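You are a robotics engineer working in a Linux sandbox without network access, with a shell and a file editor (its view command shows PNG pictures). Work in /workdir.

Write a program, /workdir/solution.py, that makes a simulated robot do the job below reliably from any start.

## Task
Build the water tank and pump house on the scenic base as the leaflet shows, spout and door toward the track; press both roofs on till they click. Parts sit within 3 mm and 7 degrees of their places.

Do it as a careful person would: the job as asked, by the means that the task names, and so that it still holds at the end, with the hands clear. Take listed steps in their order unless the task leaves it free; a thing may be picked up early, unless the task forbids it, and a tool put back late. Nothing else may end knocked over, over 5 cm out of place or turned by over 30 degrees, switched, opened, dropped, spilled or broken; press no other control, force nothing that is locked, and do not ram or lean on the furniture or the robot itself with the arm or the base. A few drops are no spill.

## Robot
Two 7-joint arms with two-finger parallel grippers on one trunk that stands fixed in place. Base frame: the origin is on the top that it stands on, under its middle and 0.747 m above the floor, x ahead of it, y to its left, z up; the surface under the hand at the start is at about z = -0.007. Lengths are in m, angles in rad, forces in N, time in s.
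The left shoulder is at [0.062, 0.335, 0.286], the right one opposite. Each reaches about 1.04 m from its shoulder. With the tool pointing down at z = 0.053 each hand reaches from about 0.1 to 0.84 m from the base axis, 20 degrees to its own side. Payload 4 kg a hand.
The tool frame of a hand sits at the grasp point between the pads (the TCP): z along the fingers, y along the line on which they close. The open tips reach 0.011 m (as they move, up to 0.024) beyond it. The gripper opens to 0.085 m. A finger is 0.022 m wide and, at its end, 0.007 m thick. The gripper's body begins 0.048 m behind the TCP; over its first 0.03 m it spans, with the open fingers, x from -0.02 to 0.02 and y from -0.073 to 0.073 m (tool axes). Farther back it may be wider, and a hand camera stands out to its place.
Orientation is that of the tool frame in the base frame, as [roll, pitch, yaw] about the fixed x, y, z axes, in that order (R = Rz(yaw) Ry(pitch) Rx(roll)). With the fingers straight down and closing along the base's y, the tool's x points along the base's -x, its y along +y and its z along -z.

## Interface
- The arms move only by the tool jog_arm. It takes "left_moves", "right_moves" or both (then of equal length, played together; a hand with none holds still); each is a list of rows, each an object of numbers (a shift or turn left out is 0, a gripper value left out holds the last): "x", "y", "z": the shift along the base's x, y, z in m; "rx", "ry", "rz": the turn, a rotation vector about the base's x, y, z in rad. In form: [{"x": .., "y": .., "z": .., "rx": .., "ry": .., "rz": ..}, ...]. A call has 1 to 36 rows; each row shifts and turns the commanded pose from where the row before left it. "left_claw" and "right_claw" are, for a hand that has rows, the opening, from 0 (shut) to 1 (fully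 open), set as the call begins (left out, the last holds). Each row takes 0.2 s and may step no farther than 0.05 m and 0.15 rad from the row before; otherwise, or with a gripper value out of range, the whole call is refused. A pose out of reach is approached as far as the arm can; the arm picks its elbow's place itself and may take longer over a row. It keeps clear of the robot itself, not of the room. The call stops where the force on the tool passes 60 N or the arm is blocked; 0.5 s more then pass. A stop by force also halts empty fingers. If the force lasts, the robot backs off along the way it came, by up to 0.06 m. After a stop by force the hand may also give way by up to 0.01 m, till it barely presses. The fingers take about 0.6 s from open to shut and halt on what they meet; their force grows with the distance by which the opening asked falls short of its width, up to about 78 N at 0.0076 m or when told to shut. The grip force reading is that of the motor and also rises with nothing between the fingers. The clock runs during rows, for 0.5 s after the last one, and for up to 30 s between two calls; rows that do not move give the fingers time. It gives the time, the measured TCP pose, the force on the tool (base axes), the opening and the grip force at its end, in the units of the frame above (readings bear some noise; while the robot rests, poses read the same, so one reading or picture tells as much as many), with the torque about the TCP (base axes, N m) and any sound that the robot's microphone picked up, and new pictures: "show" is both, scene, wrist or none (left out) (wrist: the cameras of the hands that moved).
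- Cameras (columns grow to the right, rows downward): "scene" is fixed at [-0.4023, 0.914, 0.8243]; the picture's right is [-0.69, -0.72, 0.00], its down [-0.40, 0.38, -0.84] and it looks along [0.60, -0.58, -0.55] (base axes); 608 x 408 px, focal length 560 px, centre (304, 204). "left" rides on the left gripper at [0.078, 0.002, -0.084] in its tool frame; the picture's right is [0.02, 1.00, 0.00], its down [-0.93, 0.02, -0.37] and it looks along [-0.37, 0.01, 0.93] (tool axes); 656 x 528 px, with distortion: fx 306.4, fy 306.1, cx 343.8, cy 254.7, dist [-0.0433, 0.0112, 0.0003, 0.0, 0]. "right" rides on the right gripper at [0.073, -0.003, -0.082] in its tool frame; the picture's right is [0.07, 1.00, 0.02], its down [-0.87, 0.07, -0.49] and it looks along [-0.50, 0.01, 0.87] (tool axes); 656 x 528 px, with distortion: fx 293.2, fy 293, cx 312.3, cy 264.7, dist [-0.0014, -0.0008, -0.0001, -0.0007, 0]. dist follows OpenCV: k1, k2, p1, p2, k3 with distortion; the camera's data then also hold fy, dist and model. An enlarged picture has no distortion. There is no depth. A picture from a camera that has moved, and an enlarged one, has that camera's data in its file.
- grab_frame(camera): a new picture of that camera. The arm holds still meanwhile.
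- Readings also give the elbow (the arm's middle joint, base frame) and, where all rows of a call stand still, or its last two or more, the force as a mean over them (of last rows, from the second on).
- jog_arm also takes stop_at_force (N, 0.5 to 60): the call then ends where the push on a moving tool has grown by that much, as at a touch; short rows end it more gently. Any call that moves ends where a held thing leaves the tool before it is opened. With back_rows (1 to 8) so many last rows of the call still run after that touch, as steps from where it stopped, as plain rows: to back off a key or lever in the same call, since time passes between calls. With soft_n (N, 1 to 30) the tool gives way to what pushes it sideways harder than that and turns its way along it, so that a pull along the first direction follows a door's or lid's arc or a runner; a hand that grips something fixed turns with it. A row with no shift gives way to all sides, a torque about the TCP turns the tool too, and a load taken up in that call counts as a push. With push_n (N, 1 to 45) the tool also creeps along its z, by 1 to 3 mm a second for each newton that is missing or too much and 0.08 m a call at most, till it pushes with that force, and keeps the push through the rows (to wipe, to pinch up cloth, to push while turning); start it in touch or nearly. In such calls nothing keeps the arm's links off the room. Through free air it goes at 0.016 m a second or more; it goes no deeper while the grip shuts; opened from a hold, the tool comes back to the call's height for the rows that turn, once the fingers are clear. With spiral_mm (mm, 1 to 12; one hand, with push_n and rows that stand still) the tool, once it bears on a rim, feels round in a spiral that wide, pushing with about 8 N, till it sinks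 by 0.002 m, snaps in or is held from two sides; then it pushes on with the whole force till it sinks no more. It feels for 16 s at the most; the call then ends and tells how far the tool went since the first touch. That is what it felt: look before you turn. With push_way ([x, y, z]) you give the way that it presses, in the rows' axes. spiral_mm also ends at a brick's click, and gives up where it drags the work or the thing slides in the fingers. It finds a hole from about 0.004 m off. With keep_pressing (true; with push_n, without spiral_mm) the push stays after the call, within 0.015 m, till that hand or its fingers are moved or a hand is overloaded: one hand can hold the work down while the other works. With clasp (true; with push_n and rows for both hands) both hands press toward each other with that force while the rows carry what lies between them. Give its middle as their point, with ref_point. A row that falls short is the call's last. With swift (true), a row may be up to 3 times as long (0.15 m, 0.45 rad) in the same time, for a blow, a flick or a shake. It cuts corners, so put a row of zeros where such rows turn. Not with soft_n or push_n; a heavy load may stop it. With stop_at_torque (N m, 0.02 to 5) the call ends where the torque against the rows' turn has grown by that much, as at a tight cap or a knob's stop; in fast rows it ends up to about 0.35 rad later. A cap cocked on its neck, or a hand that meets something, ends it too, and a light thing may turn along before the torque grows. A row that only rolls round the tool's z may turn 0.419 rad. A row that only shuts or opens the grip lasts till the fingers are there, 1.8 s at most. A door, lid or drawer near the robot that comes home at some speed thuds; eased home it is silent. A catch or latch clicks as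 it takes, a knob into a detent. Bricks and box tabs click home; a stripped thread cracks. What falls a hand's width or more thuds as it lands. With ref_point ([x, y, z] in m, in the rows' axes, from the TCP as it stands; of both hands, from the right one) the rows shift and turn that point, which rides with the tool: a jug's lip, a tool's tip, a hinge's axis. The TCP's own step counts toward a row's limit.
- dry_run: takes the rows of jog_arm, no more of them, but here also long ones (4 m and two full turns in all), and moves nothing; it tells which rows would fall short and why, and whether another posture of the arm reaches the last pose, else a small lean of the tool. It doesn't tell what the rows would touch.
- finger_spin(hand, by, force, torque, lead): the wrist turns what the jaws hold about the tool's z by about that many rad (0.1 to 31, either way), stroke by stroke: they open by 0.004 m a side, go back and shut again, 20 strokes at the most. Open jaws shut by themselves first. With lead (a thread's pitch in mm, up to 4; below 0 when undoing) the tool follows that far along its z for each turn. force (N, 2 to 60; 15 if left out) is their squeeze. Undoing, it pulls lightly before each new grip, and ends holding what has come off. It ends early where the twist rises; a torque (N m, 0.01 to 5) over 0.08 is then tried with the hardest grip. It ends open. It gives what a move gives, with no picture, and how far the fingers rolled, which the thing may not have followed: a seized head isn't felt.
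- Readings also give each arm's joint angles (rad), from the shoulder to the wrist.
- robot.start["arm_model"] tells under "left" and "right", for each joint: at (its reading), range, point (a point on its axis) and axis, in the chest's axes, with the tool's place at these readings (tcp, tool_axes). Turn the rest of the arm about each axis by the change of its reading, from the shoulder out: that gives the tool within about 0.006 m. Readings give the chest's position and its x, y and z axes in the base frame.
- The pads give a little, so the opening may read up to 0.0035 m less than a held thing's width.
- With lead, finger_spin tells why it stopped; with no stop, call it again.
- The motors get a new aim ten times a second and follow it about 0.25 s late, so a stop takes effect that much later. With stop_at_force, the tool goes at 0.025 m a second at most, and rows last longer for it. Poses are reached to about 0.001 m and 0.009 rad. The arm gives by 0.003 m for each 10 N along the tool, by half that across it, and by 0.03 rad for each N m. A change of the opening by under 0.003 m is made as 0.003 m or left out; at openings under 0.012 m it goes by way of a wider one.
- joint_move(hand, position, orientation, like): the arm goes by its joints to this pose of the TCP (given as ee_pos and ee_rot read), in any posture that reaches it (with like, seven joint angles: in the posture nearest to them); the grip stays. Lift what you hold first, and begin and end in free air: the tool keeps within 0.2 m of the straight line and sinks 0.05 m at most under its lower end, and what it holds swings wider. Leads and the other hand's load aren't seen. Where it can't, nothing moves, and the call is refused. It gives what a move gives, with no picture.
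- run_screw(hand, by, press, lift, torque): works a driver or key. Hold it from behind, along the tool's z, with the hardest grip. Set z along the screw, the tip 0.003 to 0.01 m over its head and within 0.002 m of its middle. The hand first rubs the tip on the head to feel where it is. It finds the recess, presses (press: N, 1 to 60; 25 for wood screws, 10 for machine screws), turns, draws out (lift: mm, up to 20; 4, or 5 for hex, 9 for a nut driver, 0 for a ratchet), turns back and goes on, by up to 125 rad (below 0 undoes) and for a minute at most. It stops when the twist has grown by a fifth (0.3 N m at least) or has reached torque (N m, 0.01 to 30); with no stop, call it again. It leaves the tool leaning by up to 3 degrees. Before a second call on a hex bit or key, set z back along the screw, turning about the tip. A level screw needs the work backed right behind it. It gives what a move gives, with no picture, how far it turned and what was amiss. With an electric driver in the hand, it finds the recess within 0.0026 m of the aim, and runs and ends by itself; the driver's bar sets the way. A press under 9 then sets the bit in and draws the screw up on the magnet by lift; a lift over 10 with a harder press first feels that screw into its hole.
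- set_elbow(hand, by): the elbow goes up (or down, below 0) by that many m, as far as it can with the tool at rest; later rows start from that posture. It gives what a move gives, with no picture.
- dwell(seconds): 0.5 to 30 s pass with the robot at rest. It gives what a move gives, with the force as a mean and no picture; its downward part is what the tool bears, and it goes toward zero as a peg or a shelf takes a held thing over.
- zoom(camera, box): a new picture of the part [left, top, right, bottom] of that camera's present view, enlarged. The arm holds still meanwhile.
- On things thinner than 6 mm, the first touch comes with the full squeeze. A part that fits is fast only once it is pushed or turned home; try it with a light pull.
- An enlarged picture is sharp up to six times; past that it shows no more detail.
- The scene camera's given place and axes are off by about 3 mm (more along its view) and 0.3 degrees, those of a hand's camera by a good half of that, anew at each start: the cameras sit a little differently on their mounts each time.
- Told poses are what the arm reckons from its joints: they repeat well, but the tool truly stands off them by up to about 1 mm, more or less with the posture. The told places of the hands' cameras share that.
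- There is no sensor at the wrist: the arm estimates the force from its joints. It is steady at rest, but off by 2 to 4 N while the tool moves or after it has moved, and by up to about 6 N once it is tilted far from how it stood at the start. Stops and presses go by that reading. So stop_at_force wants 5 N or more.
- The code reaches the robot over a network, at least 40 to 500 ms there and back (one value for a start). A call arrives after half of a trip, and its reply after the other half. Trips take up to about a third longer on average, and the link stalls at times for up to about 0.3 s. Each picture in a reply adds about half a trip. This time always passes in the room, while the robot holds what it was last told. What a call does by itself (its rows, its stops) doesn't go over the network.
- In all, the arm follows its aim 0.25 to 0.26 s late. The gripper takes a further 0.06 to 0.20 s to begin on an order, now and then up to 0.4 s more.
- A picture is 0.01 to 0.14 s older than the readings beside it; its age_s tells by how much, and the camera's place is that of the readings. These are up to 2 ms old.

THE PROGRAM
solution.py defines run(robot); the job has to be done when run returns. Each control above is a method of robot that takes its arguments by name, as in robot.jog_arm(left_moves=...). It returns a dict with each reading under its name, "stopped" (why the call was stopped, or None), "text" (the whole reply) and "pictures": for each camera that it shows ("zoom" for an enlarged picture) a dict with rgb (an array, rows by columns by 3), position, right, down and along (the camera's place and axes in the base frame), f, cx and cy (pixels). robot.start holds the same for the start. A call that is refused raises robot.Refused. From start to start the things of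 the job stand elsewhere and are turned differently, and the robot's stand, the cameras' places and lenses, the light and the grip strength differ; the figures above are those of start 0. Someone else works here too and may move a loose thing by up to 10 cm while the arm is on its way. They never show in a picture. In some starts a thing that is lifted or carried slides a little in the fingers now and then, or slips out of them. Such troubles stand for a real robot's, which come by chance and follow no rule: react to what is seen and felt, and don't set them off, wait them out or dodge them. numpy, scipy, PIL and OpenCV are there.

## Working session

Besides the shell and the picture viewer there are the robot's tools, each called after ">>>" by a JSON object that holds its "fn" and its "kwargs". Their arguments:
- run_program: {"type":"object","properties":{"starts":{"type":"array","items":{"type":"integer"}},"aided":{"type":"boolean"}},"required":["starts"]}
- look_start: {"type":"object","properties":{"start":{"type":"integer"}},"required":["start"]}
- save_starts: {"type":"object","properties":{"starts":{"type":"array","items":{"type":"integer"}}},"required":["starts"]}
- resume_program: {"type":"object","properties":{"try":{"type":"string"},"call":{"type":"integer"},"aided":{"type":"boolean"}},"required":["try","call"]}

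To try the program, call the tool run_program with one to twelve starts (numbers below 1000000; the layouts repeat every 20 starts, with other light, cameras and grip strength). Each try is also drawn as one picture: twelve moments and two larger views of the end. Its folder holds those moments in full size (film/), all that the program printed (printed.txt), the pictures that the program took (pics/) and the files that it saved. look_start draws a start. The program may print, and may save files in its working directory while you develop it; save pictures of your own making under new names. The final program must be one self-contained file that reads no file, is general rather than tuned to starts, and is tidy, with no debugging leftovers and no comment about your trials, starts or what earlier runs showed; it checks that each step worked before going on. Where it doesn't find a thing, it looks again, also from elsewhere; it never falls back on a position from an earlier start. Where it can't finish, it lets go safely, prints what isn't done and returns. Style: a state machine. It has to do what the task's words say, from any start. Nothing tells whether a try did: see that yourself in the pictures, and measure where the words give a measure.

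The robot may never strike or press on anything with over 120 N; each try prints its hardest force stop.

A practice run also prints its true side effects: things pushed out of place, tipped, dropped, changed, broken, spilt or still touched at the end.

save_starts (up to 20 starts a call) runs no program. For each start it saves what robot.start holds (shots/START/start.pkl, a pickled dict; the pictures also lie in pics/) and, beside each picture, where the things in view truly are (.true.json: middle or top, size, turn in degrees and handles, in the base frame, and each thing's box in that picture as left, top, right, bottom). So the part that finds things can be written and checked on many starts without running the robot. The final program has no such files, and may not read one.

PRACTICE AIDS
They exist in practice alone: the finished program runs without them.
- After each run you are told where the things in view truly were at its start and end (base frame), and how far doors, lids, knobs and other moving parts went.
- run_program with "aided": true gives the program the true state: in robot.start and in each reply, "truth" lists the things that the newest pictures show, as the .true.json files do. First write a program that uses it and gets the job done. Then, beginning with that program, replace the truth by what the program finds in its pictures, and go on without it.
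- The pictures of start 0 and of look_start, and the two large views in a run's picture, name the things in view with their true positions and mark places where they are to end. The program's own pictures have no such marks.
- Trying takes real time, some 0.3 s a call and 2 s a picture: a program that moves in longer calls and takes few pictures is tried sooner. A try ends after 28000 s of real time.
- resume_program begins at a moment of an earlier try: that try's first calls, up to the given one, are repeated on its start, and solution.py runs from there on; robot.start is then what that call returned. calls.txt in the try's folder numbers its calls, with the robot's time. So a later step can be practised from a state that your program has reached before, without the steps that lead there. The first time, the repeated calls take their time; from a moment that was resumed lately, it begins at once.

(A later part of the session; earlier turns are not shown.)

```bash
cd /workdir/dev && cat src/e_arm.py src/f_scene.py
```

```text
from src.d_search import *  # DEV


# ---------------------------------------------------------------------------------------------
# An arm with its hand and camera
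# ---------------------------------------------------------------------------------------------

DOWN = pose_of(turn=np.diag([-1.0, 1.0, -1.0]))
SHOULDER = np.array([0.06, 0.33, 0.2858])
UPPER_ARM, FOREARM, HAND = 0.4208, 0.3144, 0.3095
FULL_OPENING = 85 * MM
STANDOFF = 45 * MM
MEETING_PLACE = np.array([0.36, 0.0, 0.26])


def fingertip(opening):
    """How far the tips reach beyond the tool's point; the fingers swing on a parallel linkage."""
    return np.sqrt(0.05715 ** 2 - (opening / 2 - 0.0049) ** 2) - 0.0322


def pad_solid(opening_mm, side, layer, paint=None):
    """A layer of a finger's pad, which has rounded corners at its tip."""
    tip, arc = fingertip(opening_mm * MM) / MM, np.linspace(0, np.pi / 2, 5)
    border = [(11, tip - 37.5), *zip(6 + 5 * np.cos(arc), tip - 5 + 5 * np.sin(arc))]
    return Solid([(i * x, side * (opening_mm / 2 + y), z) for x, z in border for y in layer for i in (-1, 1)],
                 paint)


@functools.cache
def hand_shape(opening_mm, with_wrist, fine):
    tip, face = fingertip(opening_mm * MM) / MM, opening_mm / 2
    solids = [box(40, 76, (-95, -48))]
    if with_wrist:
        solids += [lathe([(20, -48), (40, -85), (47, -150), (47, -360)], sides=12),
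                   box((-58, 100), 42, (-125, -79)), box((0, 80), 92, (-178, -143))]
    back = [(7.5, face + y, tip - z) for y, z in ((6, 4), (10, 5), (13.5, 13), (15, 38), (6, 38))]
    knuckle = [(13.5, face + y, tip - z) for y, z in ((1.5, 38), (16, 35), (30, 37), (30, 50), (1.5, 50))]
    links = [(19.5, face + 1.5, tip - 44), (19.5, face + 8, tip - 38), (19.5, 6, -60),
             (13.5, face + 30, tip - 40), (15, 62 + face / 4, -55), (19.5, 62, -95)]
    for side in (-1, 1):
        solids += [pad_solid(opening_mm, side, (0, 7))]
        solids += [Solid([(i * x, side * y, z) for x, y, z in corners for i in (-1, 1)])
                   for corners in (back, knuckle, links)]
    return Shape(solids, 2 * MM, 6 * MM) if fine else Shape(solids, 30 * MM, 20 * MM)


def hand_at(pose, opening, with_wrist=True, fine=False):
    return Body(hand_shape(round(opening / MM), with_wrist, fine), pose)


class Setback(Exception):
    """Something did not go as planned."""


class Arm:
    def __init__(self, robot, name):
        self.robot, self.name = robot, name
        self.side = 1 if name == "left" else -1
        self.shoulder = SHOULDER * [1, self.side, 1]
        self.rest()
        self.lens = robot.grab_frame(camera=name)["pictures"][name]
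        self.mount = inverse(self.pose) @ self.camera_pose(self.lens)
        self.mount_error = np.zeros(3)

    @property
    def pose(self):
        turn = Rotation.from_euler("xyz", self.reply[self.name + "_ee_rot"]).as_matrix()
        return pose_of(self.reply[self.name + "_ee_pos"], turn)

    @property
    def opening(self):
        return self.reply[self.name + "_width"]

    @property
    def force(self):
        return np.array(self.reply[self.name + "_force"])

    @property
    def joints(self):
        return np.array(self.reply[self.name + "_joint angles"])

    @property
    def hand(self):
        return hand_at(self.pose, self.opening, fine=True)

    def signed(self, joints):
        return np.multiply(joints, [-self.side, 1, self.side, 1, self.side, 1, self.side])

    def posture(self, pose, spare=0.0):
        """Joint angles for a tool pose with the elbow up, or None if it is too near a joint's limit."""
        wrist = carry(pose, -HAND * Z) - self.shoulder
        if not 0.251 + 0.1 * spare < norm(wrist) < 0.715 or wrist[0] < 0:
            return None
        elbow = np.arccos((wrist @ wrist - UPPER_ARM ** 2 - FOREARM ** 2) / (2 * UPPER_ARM * FOREARM))
        heading = np.arctan2(wrist[1], wrist[0])
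        lean = (np.arctan2(norm(wrist[:2]), wrist[2])
                - np.arctan2(FOREARM * np.sin(elbow), UPPER_ARM + FOREARM * np.cos(elbow)))
        rest = spin(Y, -lean - elbow) @ spin(Z, -heading) @ pose @ spin(Z, np.pi)
        roll, bend = np.arctan2(rest[1, 2], rest[0, 2]), np.arccos(np.clip(rest[2, 2], -1, 1))
        if abs(roll) > 2.0:
            roll, bend = roll - np.sign(roll) * np.pi, -bend
        rest = spin(Y, -bend) @ spin(Z, -roll) @ rest
        twist = np.arctan2(rest[1, 0], rest[0, 0])
        if abs(bend) > 1.95 - spare or abs(twist) > 2.85 - spare or abs(roll) > 2.0 - spare or lean < -0.4:
            return None
        return self.signed([heading, lean, 0, elbow, roll, bend, twist])

    def pose_at(self, joints):
        pose = pose_of(self.shoulder)
        lengths = (0, UPPER_ARM, 0, FOREARM, 0, HAND, 0)
        for angle, axis, length in zip(self.signed(joints), itertools.cycle((Z, Y)), lengths):
            pose = pose @ spin(axis, angle) @ pose_of(length * Z)
        return pose @ spin(Z, np.pi)

    def swing_to(self, pose, joints=None, halvings=2):
        """Goes to a pose by the joints, by way of the middle posture if the whole swing is refused."""
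        joints = self.posture(pose) if joints is None else joints
        angles = Rotation.from_matrix(pose[:3, :3]).as_euler("xyz")
        try:
            self.reply = self.robot.joint_move(hand=self.name, position=pose[:3, 3].tolist(),
                                               orientation=angles.tolist(), like=joints.tolist())
        except self.robot.Refused as refusal:
            if not halvings:
                raise Setback(str(refusal)) from refusal
            middle = (self.joints + joints) / 2
            self.swing_to(self.pose_at(middle), middle, halvings - 1)
            self.swing_to(pose, joints, halvings - 1)
        if norm(self.pose[:3, 3] - pose[:3, 3]) > 10 * MM:
            raise Setback(self.reply["stopped"] or "the arm fell short")

    def jog(self, steps, **options):
        rows = [dict(zip(("x", "y", "z", "rx", "ry", "rz"), map(float, step))) for step in steps]
        self.reply = self.robot.jog_arm(**{self.name + "_moves": rows}, **options)
        return not self.reply["stopped"]

    def line_to(self, pose, pace=25 * MM, **options):
        """Goes straight to a pose, by `pace` a row.  Tells whether nothing stopped the arm."""
        way = np.r_[pose[:3, 3] - self.pose[:3, 3], turn_between(self.pose, pose)]
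        count = int(np.clip(np.ceil(max(norm(way[:3]) / pace, norm(way[3:]) / 0.12)), 1, 36))
        return self.jog([way / count] * count, **options)

    def open_to(self, opening):
        self.jog([np.zeros(6)], **{self.name + "_claw": float(np.clip(opening / FULL_OPENING, 0, 1))})

    def rest(self):
        self.reply = self.robot.dwell(seconds=0.5)

    @staticmethod
    def camera_pose(picture):
        axes = np.column_stack([picture["right"], picture["down"], picture["along"]])
        return pose_of(picture["position"], Rotation.from_matrix(axes).as_matrix())

    def viewpoint(self, target, bearing, elevation, distance, aside):
        """The tool pose with the camera at a bearing from the target, which shows `aside` rad off its axis."""
        sight = self.mount[:3, :3] @ [0, -np.sin(aside), np.cos(aside)]
        tilt = np.arctan2(sight[2], -sight[0]) - elevation
        turn = spin(Z, bearing + np.pi) @ spin(Y, -tilt) @ DOWN
        return shifted(turn, target - carry(turn, self.mount[:3, 3] + distance * sight))

    def calibrate(self):
        """Measures how far the camera sits off its told place, by where it sees the finger pads."""
        self.open_to(60 * MM)
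        self.rest()
        pads = Kind("pads", [pad_solid(self.opening / MM, side, layer, paint) for side in (-1, 1)
                             for layer, paint in (((0.07, 1.65), "black"), ((1.65, 6.68), "slate"))])
        view = replace(self.look(carry(self.pose, pads.shape.corners), 4 * MM), screens=[])
        sighting = search(pads, self.pose[None], Leeway(2.5), [view])[0]
        log("pads", pads, [sighting], [view], self.pose)  # LOG
        self.mount_error = self.mount_error - carry(inverse(self.pose), sighting.body.pose[:3, 3])

    def look(self, points, margin=10 * MM):
        """An enlarged picture of the points and a margin round them."""
        lens = self.lens
        whole = View(lens["rgb"], self.pose @ self.mount, lens["f"], np.array([lens["cx"], lens["cy"]]))
        size, pixels = np.array(whole.rgb.shape[1::-1]), whole.project(points)
        rim = margin / whole.pixel_size(points.mean(0))
        low, high = np.clip(pixels.min(0) - rim, 0, size), np.clip(pixels.max(0) + rim, 0, size)
        half = size * np.clip(((high - low) / size).max(), 1 / 6, 1) / 2
        middle = np.clip((low + high) / 2, half, size - half)
        window = np.round(np.r_[middle - half, middle + half]).astype(int).tolist()
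        picture = self.robot.zoom(camera=self.name, box=window)["pictures"]["zoom"]
        pose = shifted(self.camera_pose(picture), self.pose[:3, :3] @ self.mount_error)
        return View(picture["rgb"], pose, picture["f"], np.array([picture["cx"], picture["cy"]]) - 0.5,
                    [hand_at(self.pose, self.opening, with_wrist=False)])
from src.e_arm import *  # DEV


# ---------------------------------------------------------------------------------------------
# The leaflet's steps, and what is known of the things on the table
# ---------------------------------------------------------------------------------------------

@dataclass(eq=False)
class Step:
    """A part goes `depth` mm deep into its seat, till its foot is at `place` on another thing."""
    kind: Kind
    on: Kind
    place: tuple
    depth: float = 0.0
    turn: float = 0.0
    clicks: bool = False


SITES = (Step(TOWER_SITE, BASE, (*TOWER, 0)), Step(HOUSE_SITE, BASE, (*HOUSE, 0)))
STEPS = (
    Step(CASING, TOWER_SITE, (0, 0, 0), 7),
    Step(FRAME, TOWER_SITE, (-22, 0, 0), 7),
    Step(FRAME, TOWER_SITE, (22, 0, 0), 7),
    Step(PLATFORM, TOWER_SITE, (0, 0, 47), 5),
    Step(TANK, PLATFORM, (0, 0, 8.4), 4),
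    Step(ROUND_ROOF, TANK, (0, 0, 42), 6, clicks=True),
    Step(LADDER, TOWER_SITE, (38.3, 0, 0), 7),
    Step(DOOR_WALL, HOUSE_SITE, (0, -18.5, 0), 36),
    Step(BACK_WALL, HOUSE_SITE, (0, 18.5, 0), 36),
    Step(END_WALL, HOUSE_SITE, (-24.5, 0, 0), 36, turn=np.pi / 2),
    Step(END_WALL, HOUSE_SITE, (24.5, 0, 0), 36, turn=np.pi / 2),
    Step(GABLED_ROOF, HOUSE_SITE, (0, 0, 31.2), 5, clicks=True),
    Step(CHIMNEY, GABLED_ROOF, (0, 0, 20.7), 5),
)


def step_under(step):
    return next(other for other in SITES + STEPS if other.kind is step.on)


FAINT, CLEAR = 0.36, 0.6
PATCHES, PATCH_HALF = np.array([(0.33, y, 0.0) for y in (0.0, 0.3, -0.3)]), 0.21
TABLE_HEIGHT, BACK_LIMIT, RIGHT_LIMIT = -0.007, 0.66, -0.585
TRUNK = Body(Shape([box((-100, 130), 120, (0, 160)), lathe([(45, 0), (45, 800)], sides=12)]
                   + [solid for y in (-330, 330) for solid in (rod((60, y, 0), (60, y, 350), (55, 55), sides=12),
                                                               box((-10, 130), (y - 70, y + 70), (-10, 5)))],
                   8 * MM, 10 * MM), np.eye(4))
UNSEEN_BACK = Body(Shape([box((500, 800), 600, (0, 280))], 10 * MM, 15 * MM), np.eye(4))


class Obstacles:
    """Bodies to keep clear of, on a table."""

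    def __init__(self, bodies, table):
        self.bodies, self.table = bodies, table
        self.clouds = [body.cloud for body in bodies]

    def clearance(self, body, limit):
        """How far a body is from the nearest of them, up to a limit."""
        corners, shape = body.corners, body.shape
        gaps = [limit, corners[:, 2].min() - self.table, BACK_LIMIT - corners[:, 0].max(),
                corners[:, 1].min() - RIGHT_LIMIT]
        low, high = shape.corners.min(0) - limit, shape.corners.max(0) + limit
        for other, cloud in zip(self.bodies, self.clouds):
            outer = body.inward(other.corners)
            if (outer.max(0) > low).all() and (outer.min(0) < high).all():
                points = body.inward(cloud)
                points = points[((points > low) & (points < high)).all(1)]
                gaps.append(shape.gap(points).min(initial=1) * body.scale)
        return min(gaps)

    def hidden_share(self, eye, points):
        return np.any([body.hides(eye, points) for body in self.bodies], 0).mean()


@dataclass(eq=False)
class Thing:
    """A thing on the table.  While it has no body, it is sought, first of all near `last_seen`."""
    kind: Kind
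    body: Body = None
    last_seen: np.ndarray = None
    seated_by: Step = None

    def lose(self):
        self.body, self.last_seen = None, self.body.middle


class Scene:
    def __init__(self):
        self.base, self.leaflet = Thing(BASE), Thing(LEAFLET)
        self.boards = [Thing(kind) for kind in BOARDS]
        self.parts = sorted((Thing(step.kind) for step in STEPS), key=lambda part: -part.kind.shape.area)
        self.things = [self.base, self.leaflet, *self.boards, *self.parts]
        self.scale, self.table = None, TABLE_HEIGHT
        self.bare_base = []

    def bodies(self, *but):
        return [thing.body for thing in self.things if thing.body and thing not in but]

    def obstacles(self, *but, hands=()):
        unseen = [] if self.leaflet.body else [UNSEEN_BACK]
        return Obstacles([TRUNK, *unseen, *self.bodies(*but), *hands], self.table)

    def seat(self, step):
        """The step's part as it is to stand."""
        under = self.base.body if step.on is BASE else self.seat(step_under(step))
        place = pose_of(np.multiply(step.place, MM * self.scale), step.turn * Z)
        return Body(step.kind.shape, under.pose @ place, self.scale)

    def put(self, thing, body):
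        """Notes where a thing is.  What is seated on the base goes with it."""
        thing.body = body
        if self.scale is None:
            self.scale, self.table = body.scale, body.corners[:, 2].min()
        for part in self.parts:
            if part.seated_by and self.base.body:
                part.body = self.seat(part.seated_by)

    def patches_for(self, thing):
        """The numbers of the table's patches, in the order in which a thing is likely to lie in them."""
        order = [step.kind for step in STEPS]
        board = self.boards[order.index(thing.kind) > order.index(LADDER)] if thing in self.parts else thing
        if thing.last_seen is not None:
            likely = thing.last_seen
        elif board.body:
            likely = board.body.middle
        else:
            likely = PATCHES[[self.base, *self.boards].index(board)]
        return np.argsort(norm(PATCHES - likely))

    def sight(self, thing, guesses, leeway, views, blanks=()):
        """The best sighting of a thing from some guessed placings."""
        sightings = search(thing.kind, np.reshape(guesses, (-1, 4, 4)), leeway, views, self.bodies(thing), blanks)
        log("sight", thing.kind, sightings, views, guesses, leeway, self.bodies(thing))  # LOG
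        return sightings[0] if sightings else Sighting(thing.body, 0.0)

    def find(self, thing, views_of):
        """Seeks a thing patch by patch; `views_of` gives the views of a patch."""
        best = Sighting(None, FAINT)
        for number in map(int, self.patches_for(thing)):
            sightings = [best, self.seek(thing, PATCHES[number], views_of(number))]
            if number == 0 and thing in self.parts:
                sightings.append(self.seek_on_base(thing, views_of(number)))
            best = max(sightings, key=lambda sighting: sighting.quality)
            if best.quality > CLEAR:
                break
        if best.body:
            self.put(thing, best.body)
            if thing is self.base and not self.bare_base:
                self.bare_base = [replace(view, pose=inverse(best.body.pose) @ view.pose, screens=[])
                                  for view in views_of(0)]

    def seek(self, thing, middle, views):
        """The best sighting of a thing that rests on the table or on a board, in the patch round a middle."""
        places = self.places(middle)
        if thing is self.base:
            leeway = Leeway((30, 30, 1), (0, 0, 0.3)) if self.scale else Leeway((30, 30, 10), (0, 0, 0.3), 0.08)
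            return self.sight(thing, resting_guesses(BASE, self.scale or 1.0, places, views), leeway, views)
        if thing in self.boards:
            guesses = resting_guesses(thing.kind, self.scale, places, views)
            return self.sight(thing, guesses, Leeway((30, 30, 1), (0, 0, 0.3)), views)
        for board in self.boards:
            if board.body:
                places[board.body.gap(places + 2 * MM * Z) < 0, 2] += 6 * MM * self.scale
        for body in self.bodies(*self.boards, *self.parts):
            places = places[body.gap(places + 2 * MM * Z) > 3 * MM]
        return self.seek_part(thing, places, views, self.bodies(*self.boards))

    def seek_on_base(self, part, views):
        base = self.base.body
        places = base.outward(RANDOM.uniform(base.shape.corners.min(0), base.shape.corners.max(0), (20000, 3))
                              * [1, 1, 0])
        blanks = [replace(view, pose=base.pose @ view.pose) for view in self.bare_base]
        return self.seek_part(part, places, views, self.bodies(self.base, *self.boards), blanks)

    def seek_part(self, part, places, views, masks, blanks=()):
        masked = [replace(view, screens=view.screens + masks) for view in views]
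        guesses = resting_guesses(part.kind, self.scale, places, masked)
        rough = self.sight(part, guesses, Leeway((10, 10, 3), (0.1, 0.1, 0.5)), masked, blanks)
        return Sighting(self.examine(part, rough.body, views).body, rough.quality) if rough.quality > FAINT else rough

    def seek_leaflet(self, views):
        behind = self.base.body.pose @ pose_of((0, 0.2, -20 * MM * self.scale))
        return self.sight(self.leaflet, behind, Leeway((50, 50, 1), (0, 0, 0.2)), views)

    def places(self, middle, count=60000):
        return np.c_[middle[:2] + RANDOM.uniform(-PATCH_HALF, PATCH_HALF, (count, 2)), np.full(count, self.table)]

    def examine(self, part, body, views):
        """The sighting of a part that lies about where a body does, in whichever way round."""
        sighting = self.sight(part, lookalikes(body), Leeway(2, 0.05), views)
        if part.kind.mark and sighting.quality > FAINT:
            marked = turned_to_mark(part.kind, sighting.body, views)
            sighting = self.sight(part, marked.placing, Leeway(0.5, 0.02), views)
        return sighting

    def follow(self, thing, views):
        """Brings a thing's place up to date.  Tells whether it was still about there."""
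        turn = 2 * MM / thing.body.radius
        sighting = self.sight(thing, thing.body.placing, Leeway((3, 3, 0.7), (0, 0, turn)), views)
        if sighting.quality > FAINT:
            self.put(thing, sighting.body)
        return sighting.quality > FAINT

    def refresh(self, views, *but):
        """Follows the loose things that the views show, and loses those that are gone."""
        for thing in self.things:
            if thing.body and not thing.seated_by and thing not in (self.leaflet, *but):
                points, others = thing.body.spread(30), self.bodies(thing)
                showing = [view for view in views if view.sees(points, others).mean() > 0.7]
                if showing and not self.follow(thing, showing):
                    thing.lose()

    def register(self, step, views):
        """Shifts the base to where the first view shows the step's seat, and the other views to agree."""
        under = self.seat(step_under(step))
        others = [part.body for part in self.parts if part.body and part.kind is not step.on]
        found = [search(step.on, under.placing[None], Leeway((2, 2, 0.6)), [view], others)[0] for view in views]
        for view, each in zip(views, found):  # LOG
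            log("register", step.on, [each], [view], under.placing, Leeway((2, 2, 0.6)), others)  # LOG
        if min(sighting.quality for sighting in found) < FAINT:
            return False
        shifts = [sighting.body.middle - under.middle for sighting in found]
        self.put(self.base, self.base.body.at(shifted(self.base.body.pose, shifts[0])))
        for view, shift in zip(views, shifts):
            view.pose = shifted(view.pose, shifts[0] - shift)
        return True
```

```bash
cd /workdir/dev && cat src/c_vision.py src/d_search.py
```

```text
from src.b_kit import *  # DEV


# ---------------------------------------------------------------------------------------------
# Pictures, and fitting a body to the edges in them
# ---------------------------------------------------------------------------------------------

@dataclass(eq=False)
class View:
    """An undistorted picture, its camera's pose, and the bodies known to stand in front of it."""
    rgb: np.ndarray
    pose: np.ndarray
    focal: float
    centre: np.ndarray
    screens: list = field(default_factory=list)

    @property
    def eye(self):
        return self.pose[:3, 3]

    def tones(self):
        """The picture in the terms of PAINTS."""
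        logs = np.log(cv2.GaussianBlur(self.rgb.astype(np.float32), (0, 0), 0.6) + 6)
        return cv2.transform(logs, np.array([[1, -1, 0], [0, -1, 1], [1 / 3, 1 / 3, 1 / 3]]))

    def commonness(self):
        """For each pixel, the share of the picture that has about its colour."""
        cells = (cv2.GaussianBlur(self.tones, (0, 0), 1) - [-1, -1.6, 1.5]) / [0.03, 0.04, 0.15]
        cells = tuple(np.clip(cells, 0, 63).astype(int).transpose(2, 0, 1))
        counts = np.bincount(np.ravel_multi_index(cells, (64,) * 3).ravel(), minlength=64 ** 3)
        shares = ndimage.uniform_filter(counts.reshape((64,) * 3) / counts.sum(), 3) * 27
        return shares[cells].astype(np.float32)

    def uncovered(self):
        mask = np.ones(self.rgb.shape[:2], np.float32)
        for body in self.screens:
            for solid in body.shape.solids:
                pixels = self.project(body.outward(solid.corners))
                cv2.fillConvexPoly(mask, cv2.convexHull(np.clip(pixels, -30000, 30000).astype(np.int32)), 0)
        return mask

    def project(self, points):
        local = (points - self.eye) @ self.pose[:3, :3]
        return self.centre + self.focal * local[..., :2] / np.maximum(local[..., 2:], 1e-3)

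    def rays(self, pixels):
        flat = (pixels - self.centre) / self.focal
        return np.concatenate([flat, np.ones_like(flat[..., :1])], -1) @ self.pose[:3, :3].T

    def on_level(self, pixels, height):
        rays = self.rays(pixels)
        return self.eye + rays * (height - self.eye[2]) / np.minimum(rays[..., 2:], -0.02)

    def contains(self, pixels, border=3):
        size = np.array(self.rgb.shape[1::-1])
        return ((pixels >= border) & (pixels < size - border)).all(-1)

    def pixel_size(self, point):
        return max((point - self.eye) @ self.pose[:3, 2], 0.02) / self.focal

    def sees(self, points, others=()):
        pixels = self.project(points)
        seen = self.contains(pixels)
        seen[seen] = self.uncovered[tuple(pixels[seen].round().astype(int).T[::-1])] > 0
        for body in others:
            seen[seen] = ~body.hides(self.eye, points[seen])
        return seen


def outline(body, eye):
    """The edge samples that may show from the eye, and which of them have a face turned away."""
    shape = body.shape
    sight = body.inward(eye) - shape.edge_point
    left, right = (sight * shape.edge_left).sum(1) > 0, (sight * shape.edge_right).sum(1) > 0
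    index = np.flatnonzero((left != right) | (shape.edge_sharp & left))
    return index, (left != right)[index]


def sample(image, pixels):
    flat = pixels.reshape(len(pixels), -1, 2).astype(np.float32)
    values = cv2.remap(image, flat, None, cv2.INTER_LINEAR, borderMode=cv2.BORDER_REPLICATE)
    return values.reshape(pixels.shape[:-1] + image.shape[2:])


class Trace:
    """The picture's edges that lie across a body's edges, within `reach` to either side."""
    STEPS = 9

    def __init__(self, body, view, others, reach):
        index, rim = outline(body, view.eye)
        seen = view.sees(body.outward(body.shape.edge_point[index]), (body, *others))
        self.view, self.rim = view, rim[seen]
        self.points = body.shape.edge_point[index[seen]]
        if len(self.points):
            self._search(body, body.shape.edge_way[index[seen]], reach)

    def _search(self, body, ways, reach):
        view, world = self.view, body.outward(self.points)
        self.pixels = view.project(world)
        self.pixel_size = view.pixel_size(world.mean(0))
        along = view.project(body.outward(self.points + ways * MM)) - self.pixels
        self.share = np.minimum(norm(along) * self.pixel_size / MM, 1) * np.where(self.rim, 1, 0.5)
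        along = unit(along)
        self.across = along[:, ::-1] * [1, -1]
        step = max(reach / self.pixel_size / self.STEPS, 0.5)
        self.reach = step * self.STEPS
        image = cv2.GaussianBlur(view.rgb.astype(np.float32), (0, 0), max(0.8 * step, 0.7))
        offsets = np.arange(-self.STEPS - 2, self.STEPS + 3) * step
        taps = np.arange(-2, 3) * max(step, 0.3 * MM / self.pixel_size)
        strip = sample(image, self.pixels[:, None, None] + offsets[:, None, None] * self.across[:, None, None]
                       + taps[:, None] * along[:, None, None])
        profile = strip.mean(2)
        change = norm(profile[:, 2:] - profile[:, :-2])
        skew = norm(strip[:, 1:-1, -1] - strip[:, 1:-1, 0]) * step / taps[-1]
        before, here, after = change[:, :-2], change[:, 1:-1], change[:, 2:]
        contrast = (here - 1.5 * skew[:, 1:-1]) / (norm(profile[:, 2:-2]) + 40) / min(step, 1.5)
        peak = (here > before) & (here >= after) & (contrast > 0)
        self.strength = peak * contrast ** 2 / (contrast ** 2 + 0.035 ** 2)
        bend = np.minimum(before - 2 * here + after, -1e-6)
        self.found = offsets[2:-2] + step * np.clip((before - after) / (2 * bend), -0.5, 0.5)

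    def match(self, body, slack):
        """For each sample: its place, how many pixels off its best edge lies, and the trust in that."""
        world = body.outward(self.points)
        moved = ((self.view.project(world) - self.pixels) * self.across).sum(1)
        miss = self.found - moved[:, None]
        trust = self.strength * np.exp(-0.5 * (miss / (slack * self.reach)) ** 2)
        best = np.arange(len(world)), trust.argmax(1)
        return world, miss[best], trust[best]

    def pull(self, world):
        """Pixels across each edge for a metre's shift along each axis."""
        view = self.view
        local = (world - view.eye) @ view.pose[:3, :3]
        inward = -(self.across * local[:, :2]).sum(1) / local[:, 2]
        return np.c_[self.across, inward] @ view.pose[:3, :3].T * (view.focal / local[:, 2:])

    def weights(self, trust):
        blur = max(1.0, 0.15 * self.reach, 0.12 * MM / self.pixel_size)
        return trust * self.share / (3 * blur ** 2)


@dataclass
class Leeway:
    """How far a body may shift along and turn about some axes, and grow, from where it is expected."""
    shift: tuple
    turn: tuple = 0.0
    growth: float = 0.0
    axes: np.ndarray = field(default_factory=lambda: np.eye(3))

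    @property
    def sizes(self):
        return np.maximum(np.r_[np.ones(3) * self.shift * MM, np.ones(3) * self.turn, self.growth], 1e-6)

    def apply(self, shape, placings, offsets):
        """Moves placings (poses that include the scale) about the shape's middle."""
        turns = Rotation.from_rotvec(offsets[:, 3:6] @ self.axes.T).as_matrix()
        moved = placings.copy()
        moved[:, :3, :3] = turns @ placings[:, :3, :3] * (1 + offsets[:, 6, None, None])
        moved[:, :3, 3] += (placings - moved)[:, :3, :3] @ shape.middle + offsets[:, :3] @ self.axes.T
        return moved

    def moved(self, body, offset):
        return Body.placed(body.shape, self.apply(body.shape, body.placing[None], offset[None])[0])


def fit(expected, offset, leeway, views, others, reach):
    """Improves the offset that moves a body onto its edges.  Also gives the share of them that was found."""
    stiffness, body = 1 / leeway.sizes ** 2, leeway.moved(expected, offset)
    for level in np.geomspace(reach, 0.5 * MM, 2 + int(2 * np.log(reach / (0.5 * MM)))):
        traces = [trace for view in views if len((trace := Trace(body, view, others, level)).points)]
        for slack in (0.7, 0.5, 0.35, 0.25, 0.25):
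            normal, right = np.diag(stiffness), -stiffness * offset
            for trace in traces:
                world, miss, trust = trace.match(body, slack)
                pull, lever = trace.pull(world), world - body.middle
                slope = np.c_[pull @ leeway.axes, np.cross(lever, pull) @ leeway.axes, (lever * pull).sum(1)]
                weighed = slope.T * trace.weights(trust)
                normal, right = normal + weighed @ slope, right + weighed @ miss
            offset = offset + np.linalg.solve(normal, right)
            body = leeway.moved(expected, offset)
    samples = sum(trace.share.sum() for trace in traces)
    return offset, sum(trace.share @ trace.match(body, 0.4)[2] for trace in traces) / max(samples, 10)
from src.c_vision import *  # DEV


# ---------------------------------------------------------------------------------------------
# Finding a body: many trial poses are judged by outline and paint, and the best are improved
# ---------------------------------------------------------------------------------------------

RANDOM = np.random.default_rng(0)
SIDES = unit(np.array([cell for cell in grid(*[range(-4, 5)] * 3) if 3.6 < norm(cell) < 4.6]))
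PROBES = 96


def draw(weights, count):
    """Indices in a random order, each about as often as its weight says."""
    marks = (np.arange(count) + 0.5) / count * np.sum(weights)
    return RANDOM.permutation(np.searchsorted(np.cumsum(weights), marks))


@functools.cache
def paints_of(shape):
    return sorted({solid.paint for solid in shape.solids} - {None})


@functools.cache
def probes(shape, side):
    """Points that show from one of SIDES: on edges, and on paint (weight > 0) or just beside it (< 0)."""
    eye = shape.middle + SIDES[side] * max(0.2, 3 * shape.radius)
    index, rim = outline(Body(shape, np.eye(4)), eye)
    length = shape.edge_length[index] * norm(np.cross(shape.edge_way[index], SIDES[side]))
    edges = index[draw(length * np.where(rim, 1, 0.4), 5 * PROBES)]
    edges = edges[~shape.hides(eye, shape.edge_point[edges])]
    facing = np.maximum((shape.skin_normal * unit(eye - shape.skin_point)).sum(1) - 0.1, 1e-9)
    skin = draw(facing * shape.skin_paint.astype(bool), 10 * PROBES)
    skin = skin[np.argsort(hidden := shape.hides(eye, shape.skin_point[skin]))[:max(1, (~hidden).sum())]]
    paint = np.searchsorted(paints_of(shape), shape.skin_paint[skin].astype(str))
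    on = draw(np.bincount(paint)[paint] ** -0.5, PROBES * 2 // 3)
    across = unit(np.cross(shape.edge_way[edges], SIDES[side])) * max(1.2 * MM, shape.radius / 22)
    beside = RANDOM.permutation(np.r_[shape.edge_point[edges] + across, shape.edge_point[edges] - across])
    beside = np.resize(beside[~shape.hides(eye, 2 * beside - eye)], (PROBES // 3, 3))
    nearest = (unit(beside - eye) @ unit(shape.skin_point[skin] - eye).T).argmax(1)
    order = np.argsort(np.r_[np.arange(len(on)), 2 * np.arange(len(beside)) + 1.5])
    edges = np.resize(edges, PROBES)
    points = np.stack([shape.edge_point[edges], shape.edge_point[edges] + MM * shape.edge_way[edges],
                       np.r_[shape.skin_point[skin[on]], beside][order]])
    return (points.astype(np.float32), np.r_[paint[on], paint[nearest]][order],
            np.r_[np.full(len(on), 1.5), np.full(len(beside), -1.5)][order])


class Evidence:
    """A picture's edge directions and its likeness to a shape's paints, in cells of the size `grain`."""

    def __init__(self, shape, view, place, grain):
        self.shape, self.view = shape, view
        pixel = view.pixel_size(place)
        full = np.array(view.rgb.shape[1::-1])
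        self.size = np.maximum(np.round(full * min(1, pixel / grain)), 8).astype(int)
        zoom = self.size / full
        lens = np.r_[np.c_[np.diag(view.focal * zoom), (view.centre + 0.5) * zoom + 1], [Z]]
        self.camera = lens @ inverse(view.pose)[:3]
        tones, commonness, uncovered = (cv2.resize(image, self.size, interpolation=cv2.INTER_AREA)
                                        for image in (view.tones, view.commonness, view.uncovered))
        smooth = cv2.GaussianBlur(tones * np.float32([2, 2, 1]), (0, 0), 0.7)
        right, down = (cv2.Sobel(smooth, -1, *order, scale=1 / 8) for order in ((1, 0), (0, 1)))
        power = (right ** 2 + down ** 2).sum(2) + 0.04 ** 2
        layers = [uncovered, (right ** 2 - down ** 2).sum(2) / power, 2 * (right * down).sum(2) / power]
        rare = 1 / (1 + (commonness * np.float32(full.prod() * pixel ** 2 / (0.6 * shape.area))) ** 2)
        for paint in paints_of(shape):
            mean, spread = np.float32(PAINTS[paint])
            layers.append(rare / (1 + ((((tones - mean) / spread) ** 2).sum(2) / 4) ** 2))
        self.layers = np.pad(np.array(layers), ((0, 0), (1, 1), (1, 1))).reshape(len(layers), -1)

    def judge(self, placings, count):
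        """For each placing, the summed agreement of its probes with the picture, and how many it shows."""
        total, shown = np.zeros((2, len(placings)))
        middles = placings[:, :3] @ np.r_[self.shape.middle, 1]
        border = self.shape.radius / self.view.pixel_size(middles.mean(0))
        near = np.flatnonzero(self.view.contains(self.view.project(middles), -0.7 * border))
        if not len(near):
            return total, shown
        toward = np.einsum("ni,nij->nj", self.view.eye - middles[near], placings[near, :3, :3])
        sides, which = np.unique((toward @ SIDES.T).argmax(1), return_inverse=True)
        points, paints, weights = map(np.array, zip(*[probes(self.shape, side) for side in sides]))
        cameras = (self.camera @ placings[near]).astype(np.float32)
        points = points[:, :, :count].reshape(len(sides), -1, 3).transpose(0, 2, 1)[which]
        x, y, depth = (cameras[..., :3] @ points + cameras[..., 3:]).reshape(-1, 3, 3, count).transpose(1, 2, 0, 3)
        x, y = np.array([x, y]) / np.maximum(depth, 0.01)
        edge, skin = (np.clip(y[::2], 0, self.size[1] + 1).astype(np.int32) * (self.size[0] + 2)
                      + np.clip(x[::2], 0, self.size[0] + 1).astype(np.int32))
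        dx, dy = x[1] - x[0], y[1] - y[0]
        uncovered, even, odd = self.layers[:3]
        along = (even[edge] * (dy * dy - dx * dx) - odd[edge] * 2 * dx * dy) / (dx * dx + dy * dy + 1e-9)
        alike = self.layers[3 + paints[which, :count], skin] * weights[which, :count]
        total[near] = (np.maximum(along, 0) * uncovered[edge] + alike * uncovered[skin]).sum(1)
        shown[near] = (uncovered[edge] + uncovered[skin]).sum(1)
        return total, shown


def judge(evidence, placings, count=PROBES):
    total, shown = np.sum([each.judge(placings, count) for each in evidence], 0)
    return total / np.maximum(shown + 0.1 * count, 0.8 * count)


@dataclass
class Sighting:
    body: Body
    quality: float


def search(kind, guesses, leeway, views, others=(), blanks=()):
    """The best few sightings that can be reached from guessed placings within a leeway.

    What already showed in `blanks`, views of the same ground without the thing, does not count.
    """
    shape, sizes = kind.shape, leeway.sizes
    levers = np.r_[1, 1, 1, [0.6 * shape.radius] * 4]
    place = (guesses[:, :3] @ np.r_[shape.middle, 1]).mean(0)
    fine = max(shape.radius / 100, 0.3 * MM)
    coarse = np.clip((sizes * levers).max() / 2, fine, shape.radius / 20)
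    offsets = np.zeros((len(guesses), 7))
    unmoved = [(guesses[0], offsets[0])] * (len(guesses) == 1)
    if len(guesses) < 100:
        guesses = np.repeat(guesses, 1500 // len(guesses), 0)
        offsets = RANDOM.normal(size=(len(guesses), 7)) * RANDOM.uniform(0, 1.3, (len(guesses), 1)) * sizes

    def mimicry(placings, count=PROBES):
        return 0.8 * np.maximum(judge(background, placings, count) - 0.15, 0) if blanks else np.zeros(len(placings))

    def merit(starts, steps, count):
        placings = leeway.apply(shape, starts, steps)
        return judge(evidence, placings, count) - mimicry(placings, count) - 0.004 * ((steps / sizes) ** 2).sum(1)

    for grain, climbers, count in zip(np.geomspace(coarse, fine, 4), (160, 50, 20, 10), (32, 48, 96, 96)):
        evidence, background = ([Evidence(shape, view, place, grain) for view in each] for each in (views, blanks))
        if len(guesses) > 4000:
            kept = np.argsort(-merit(guesses, offsets, 12))[:4000]
            guesses, offsets = guesses[kept], offsets[kept]
        merits = merit(guesses, offsets, count)
        kept = distinct(kind, leeway.apply(shape, guesses, offsets), merits, 2 * grain, others)[:climbers]
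        guesses, offsets, merits = guesses[kept], offsets[kept], merits[kept]
        tries = 800 // climbers
        for stride in (2, 1.4, 1, 0.7) * bool(len(kept)):
            steps = RANDOM.normal(size=(len(kept), tries, 7)) * RANDOM.integers(2, size=(len(kept), tries, 7))
            steps = offsets[:, None] + steps * np.minimum(stride * grain / levers, sizes / 2)
            tried = merit(np.repeat(guesses, tries, 0), steps.reshape(-1, 7), count).reshape(-1, tries)
            better = np.flatnonzero(tried.max(1) > merits)
            offsets[better], merits[better] = steps[better, tried[better].argmax(1)], tried[better].max(1)
    finalists = distinct(kind, leeway.apply(shape, guesses, offsets), merits, 2 * coarse, others)[:3]
    sightings = []
    for guess, offset in [*zip(guesses[finalists], offsets[finalists]), *unmoved]:
        expected = Body.placed(shape, guess)
        offset, support = fit(expected, offset, leeway, views, others, 4 * fine)
        body = leeway.moved(expected, offset)
        agreement = (support + judge(evidence, body.placing[None])[0]) / 2 - mimicry(body.placing[None])[0]
        likeliness = 0.02 * body.pose[2, 2] - 0.004 * ((offset / sizes) ** 2).sum()
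        sightings.append(Sighting(body, agreement + likeliness))
    return sorted(sightings, key=lambda sighting: -sighting.quality)


def distinct(kind, placings, merits, apart, others):
    """Indices of the placings by falling merit, without near twins and without those inside other bodies."""
    order = np.argsort(-merits)[:1500]
    shape, placings = kind.shape, placings[order]
    middles = placings[:, :3] @ np.r_[shape.middle, 1]
    heading = kind.turns * np.arctan2(placings[:, 1, 0], placings[:, 0, 0])
    turn = np.c_[placings[:, :3, 2], np.c_[np.cos(heading), np.sin(heading)] * (kind.turns < 8) / kind.turns]
    first = np.sort(np.unique(np.round(np.c_[middles, turn * shape.radius / 2] / apart), True, axis=0)[1])
    core = np.c_[shape.skin_point[::len(shape.skin_point) // 12][:12], np.ones(12)]
    for other in others:
        near = first[norm(middles[first] - other.middle) < other.radius]
        if len(near) and other.radius < 0.1:
            points = (placings[near, :3] @ core.T).transpose(0, 2, 1).reshape(-1, 3)
            first = np.setdiff1d(first, near[(other.gap(points) < 1.5 * MM).reshape(-1, 12).mean(1) > 0.45])
    return order[first]


def resting_guesses(kind, scale, places, views, count=30000):
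    """Placings that rest on some of the places, the more often the more of the kind's paint shows there."""
    shape = kind.shape
    hull = Solid(shape.corners / MM)
    sides = hull.triangles[:, 1:] - hull.triangles[:, :1]
    areas = norm(np.cross(sides[:, 0], sides[:, 1])) * bool(kind.pinches)
    rests = np.array([np.eye(3)] + [swing(normal, -Z)[:3, :3] for normal in hull.normals])
    rest = draw(np.r_[areas.sum() + 1e-9, areas], len(places))
    middles = places - np.outer((rests[:, 2] @ (shape.corners - shape.middle).T).min(1)[rest] * scale, Z)
    logs, seen = np.zeros((2, len(places)))
    for view in views:
        evidence = Evidence(shape, view, middles.mean(0), np.sqrt(shape.area) / 60)
        alike = (evidence.layers[3:].max(0) * norm(evidence.layers[1:3].T)).reshape(evidence.size[::-1] + 2)
        shown = view.sees(middles)
        x, y, depth = evidence.camera @ np.c_[middles, np.ones(len(places))][shown].T
        logs[shown] += np.log(cv2.GaussianBlur(alike, (0, 0), 8)[np.int32(y / depth), np.int32(x / depth)] + 1e-3)
        seen += shown
    chosen = draw(np.exp(2 * logs / np.maximum(seen, 1)) * (seen > 0) + 1e-9, count)
    headings = Rotation.from_rotvec(np.outer(RANDOM.uniform(0, 2 * np.pi, count), Z)).as_matrix()
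    placings = np.tile(np.eye(4), (count, 1, 1))
    placings[:, :3, :3] = headings @ rests[rest[chosen]] * scale
    placings[:, :3, 3] = middles[chosen] - placings[:, :3, :3] @ shape.middle
    return placings


def lookalikes(body):
    """Placings of a body turned about its middle by right angles, which are easily taken for each other."""
    turns = np.array([pose_of(turn=turn) for turn in Rotation.create_group("O").as_matrix()])
    about = pose_of(body.shape.middle)
    return body.placing @ about @ turns @ inverse(about)


def turned_to_mark(kind, body, views):
    """The body in that one of its otherwise equal poses in which its mark shows."""
    placings = body.placing @ np.array(kind.mark_turns)
    evidence = [Evidence(kind.mark.shape, view, body.middle, 0.3 * MM) for view in views]
    merits = judge(evidence, placings) + 0.15 * placings[:, 2, 2]
    return Body.placed(body.shape, placings[merits.argmax()])
```

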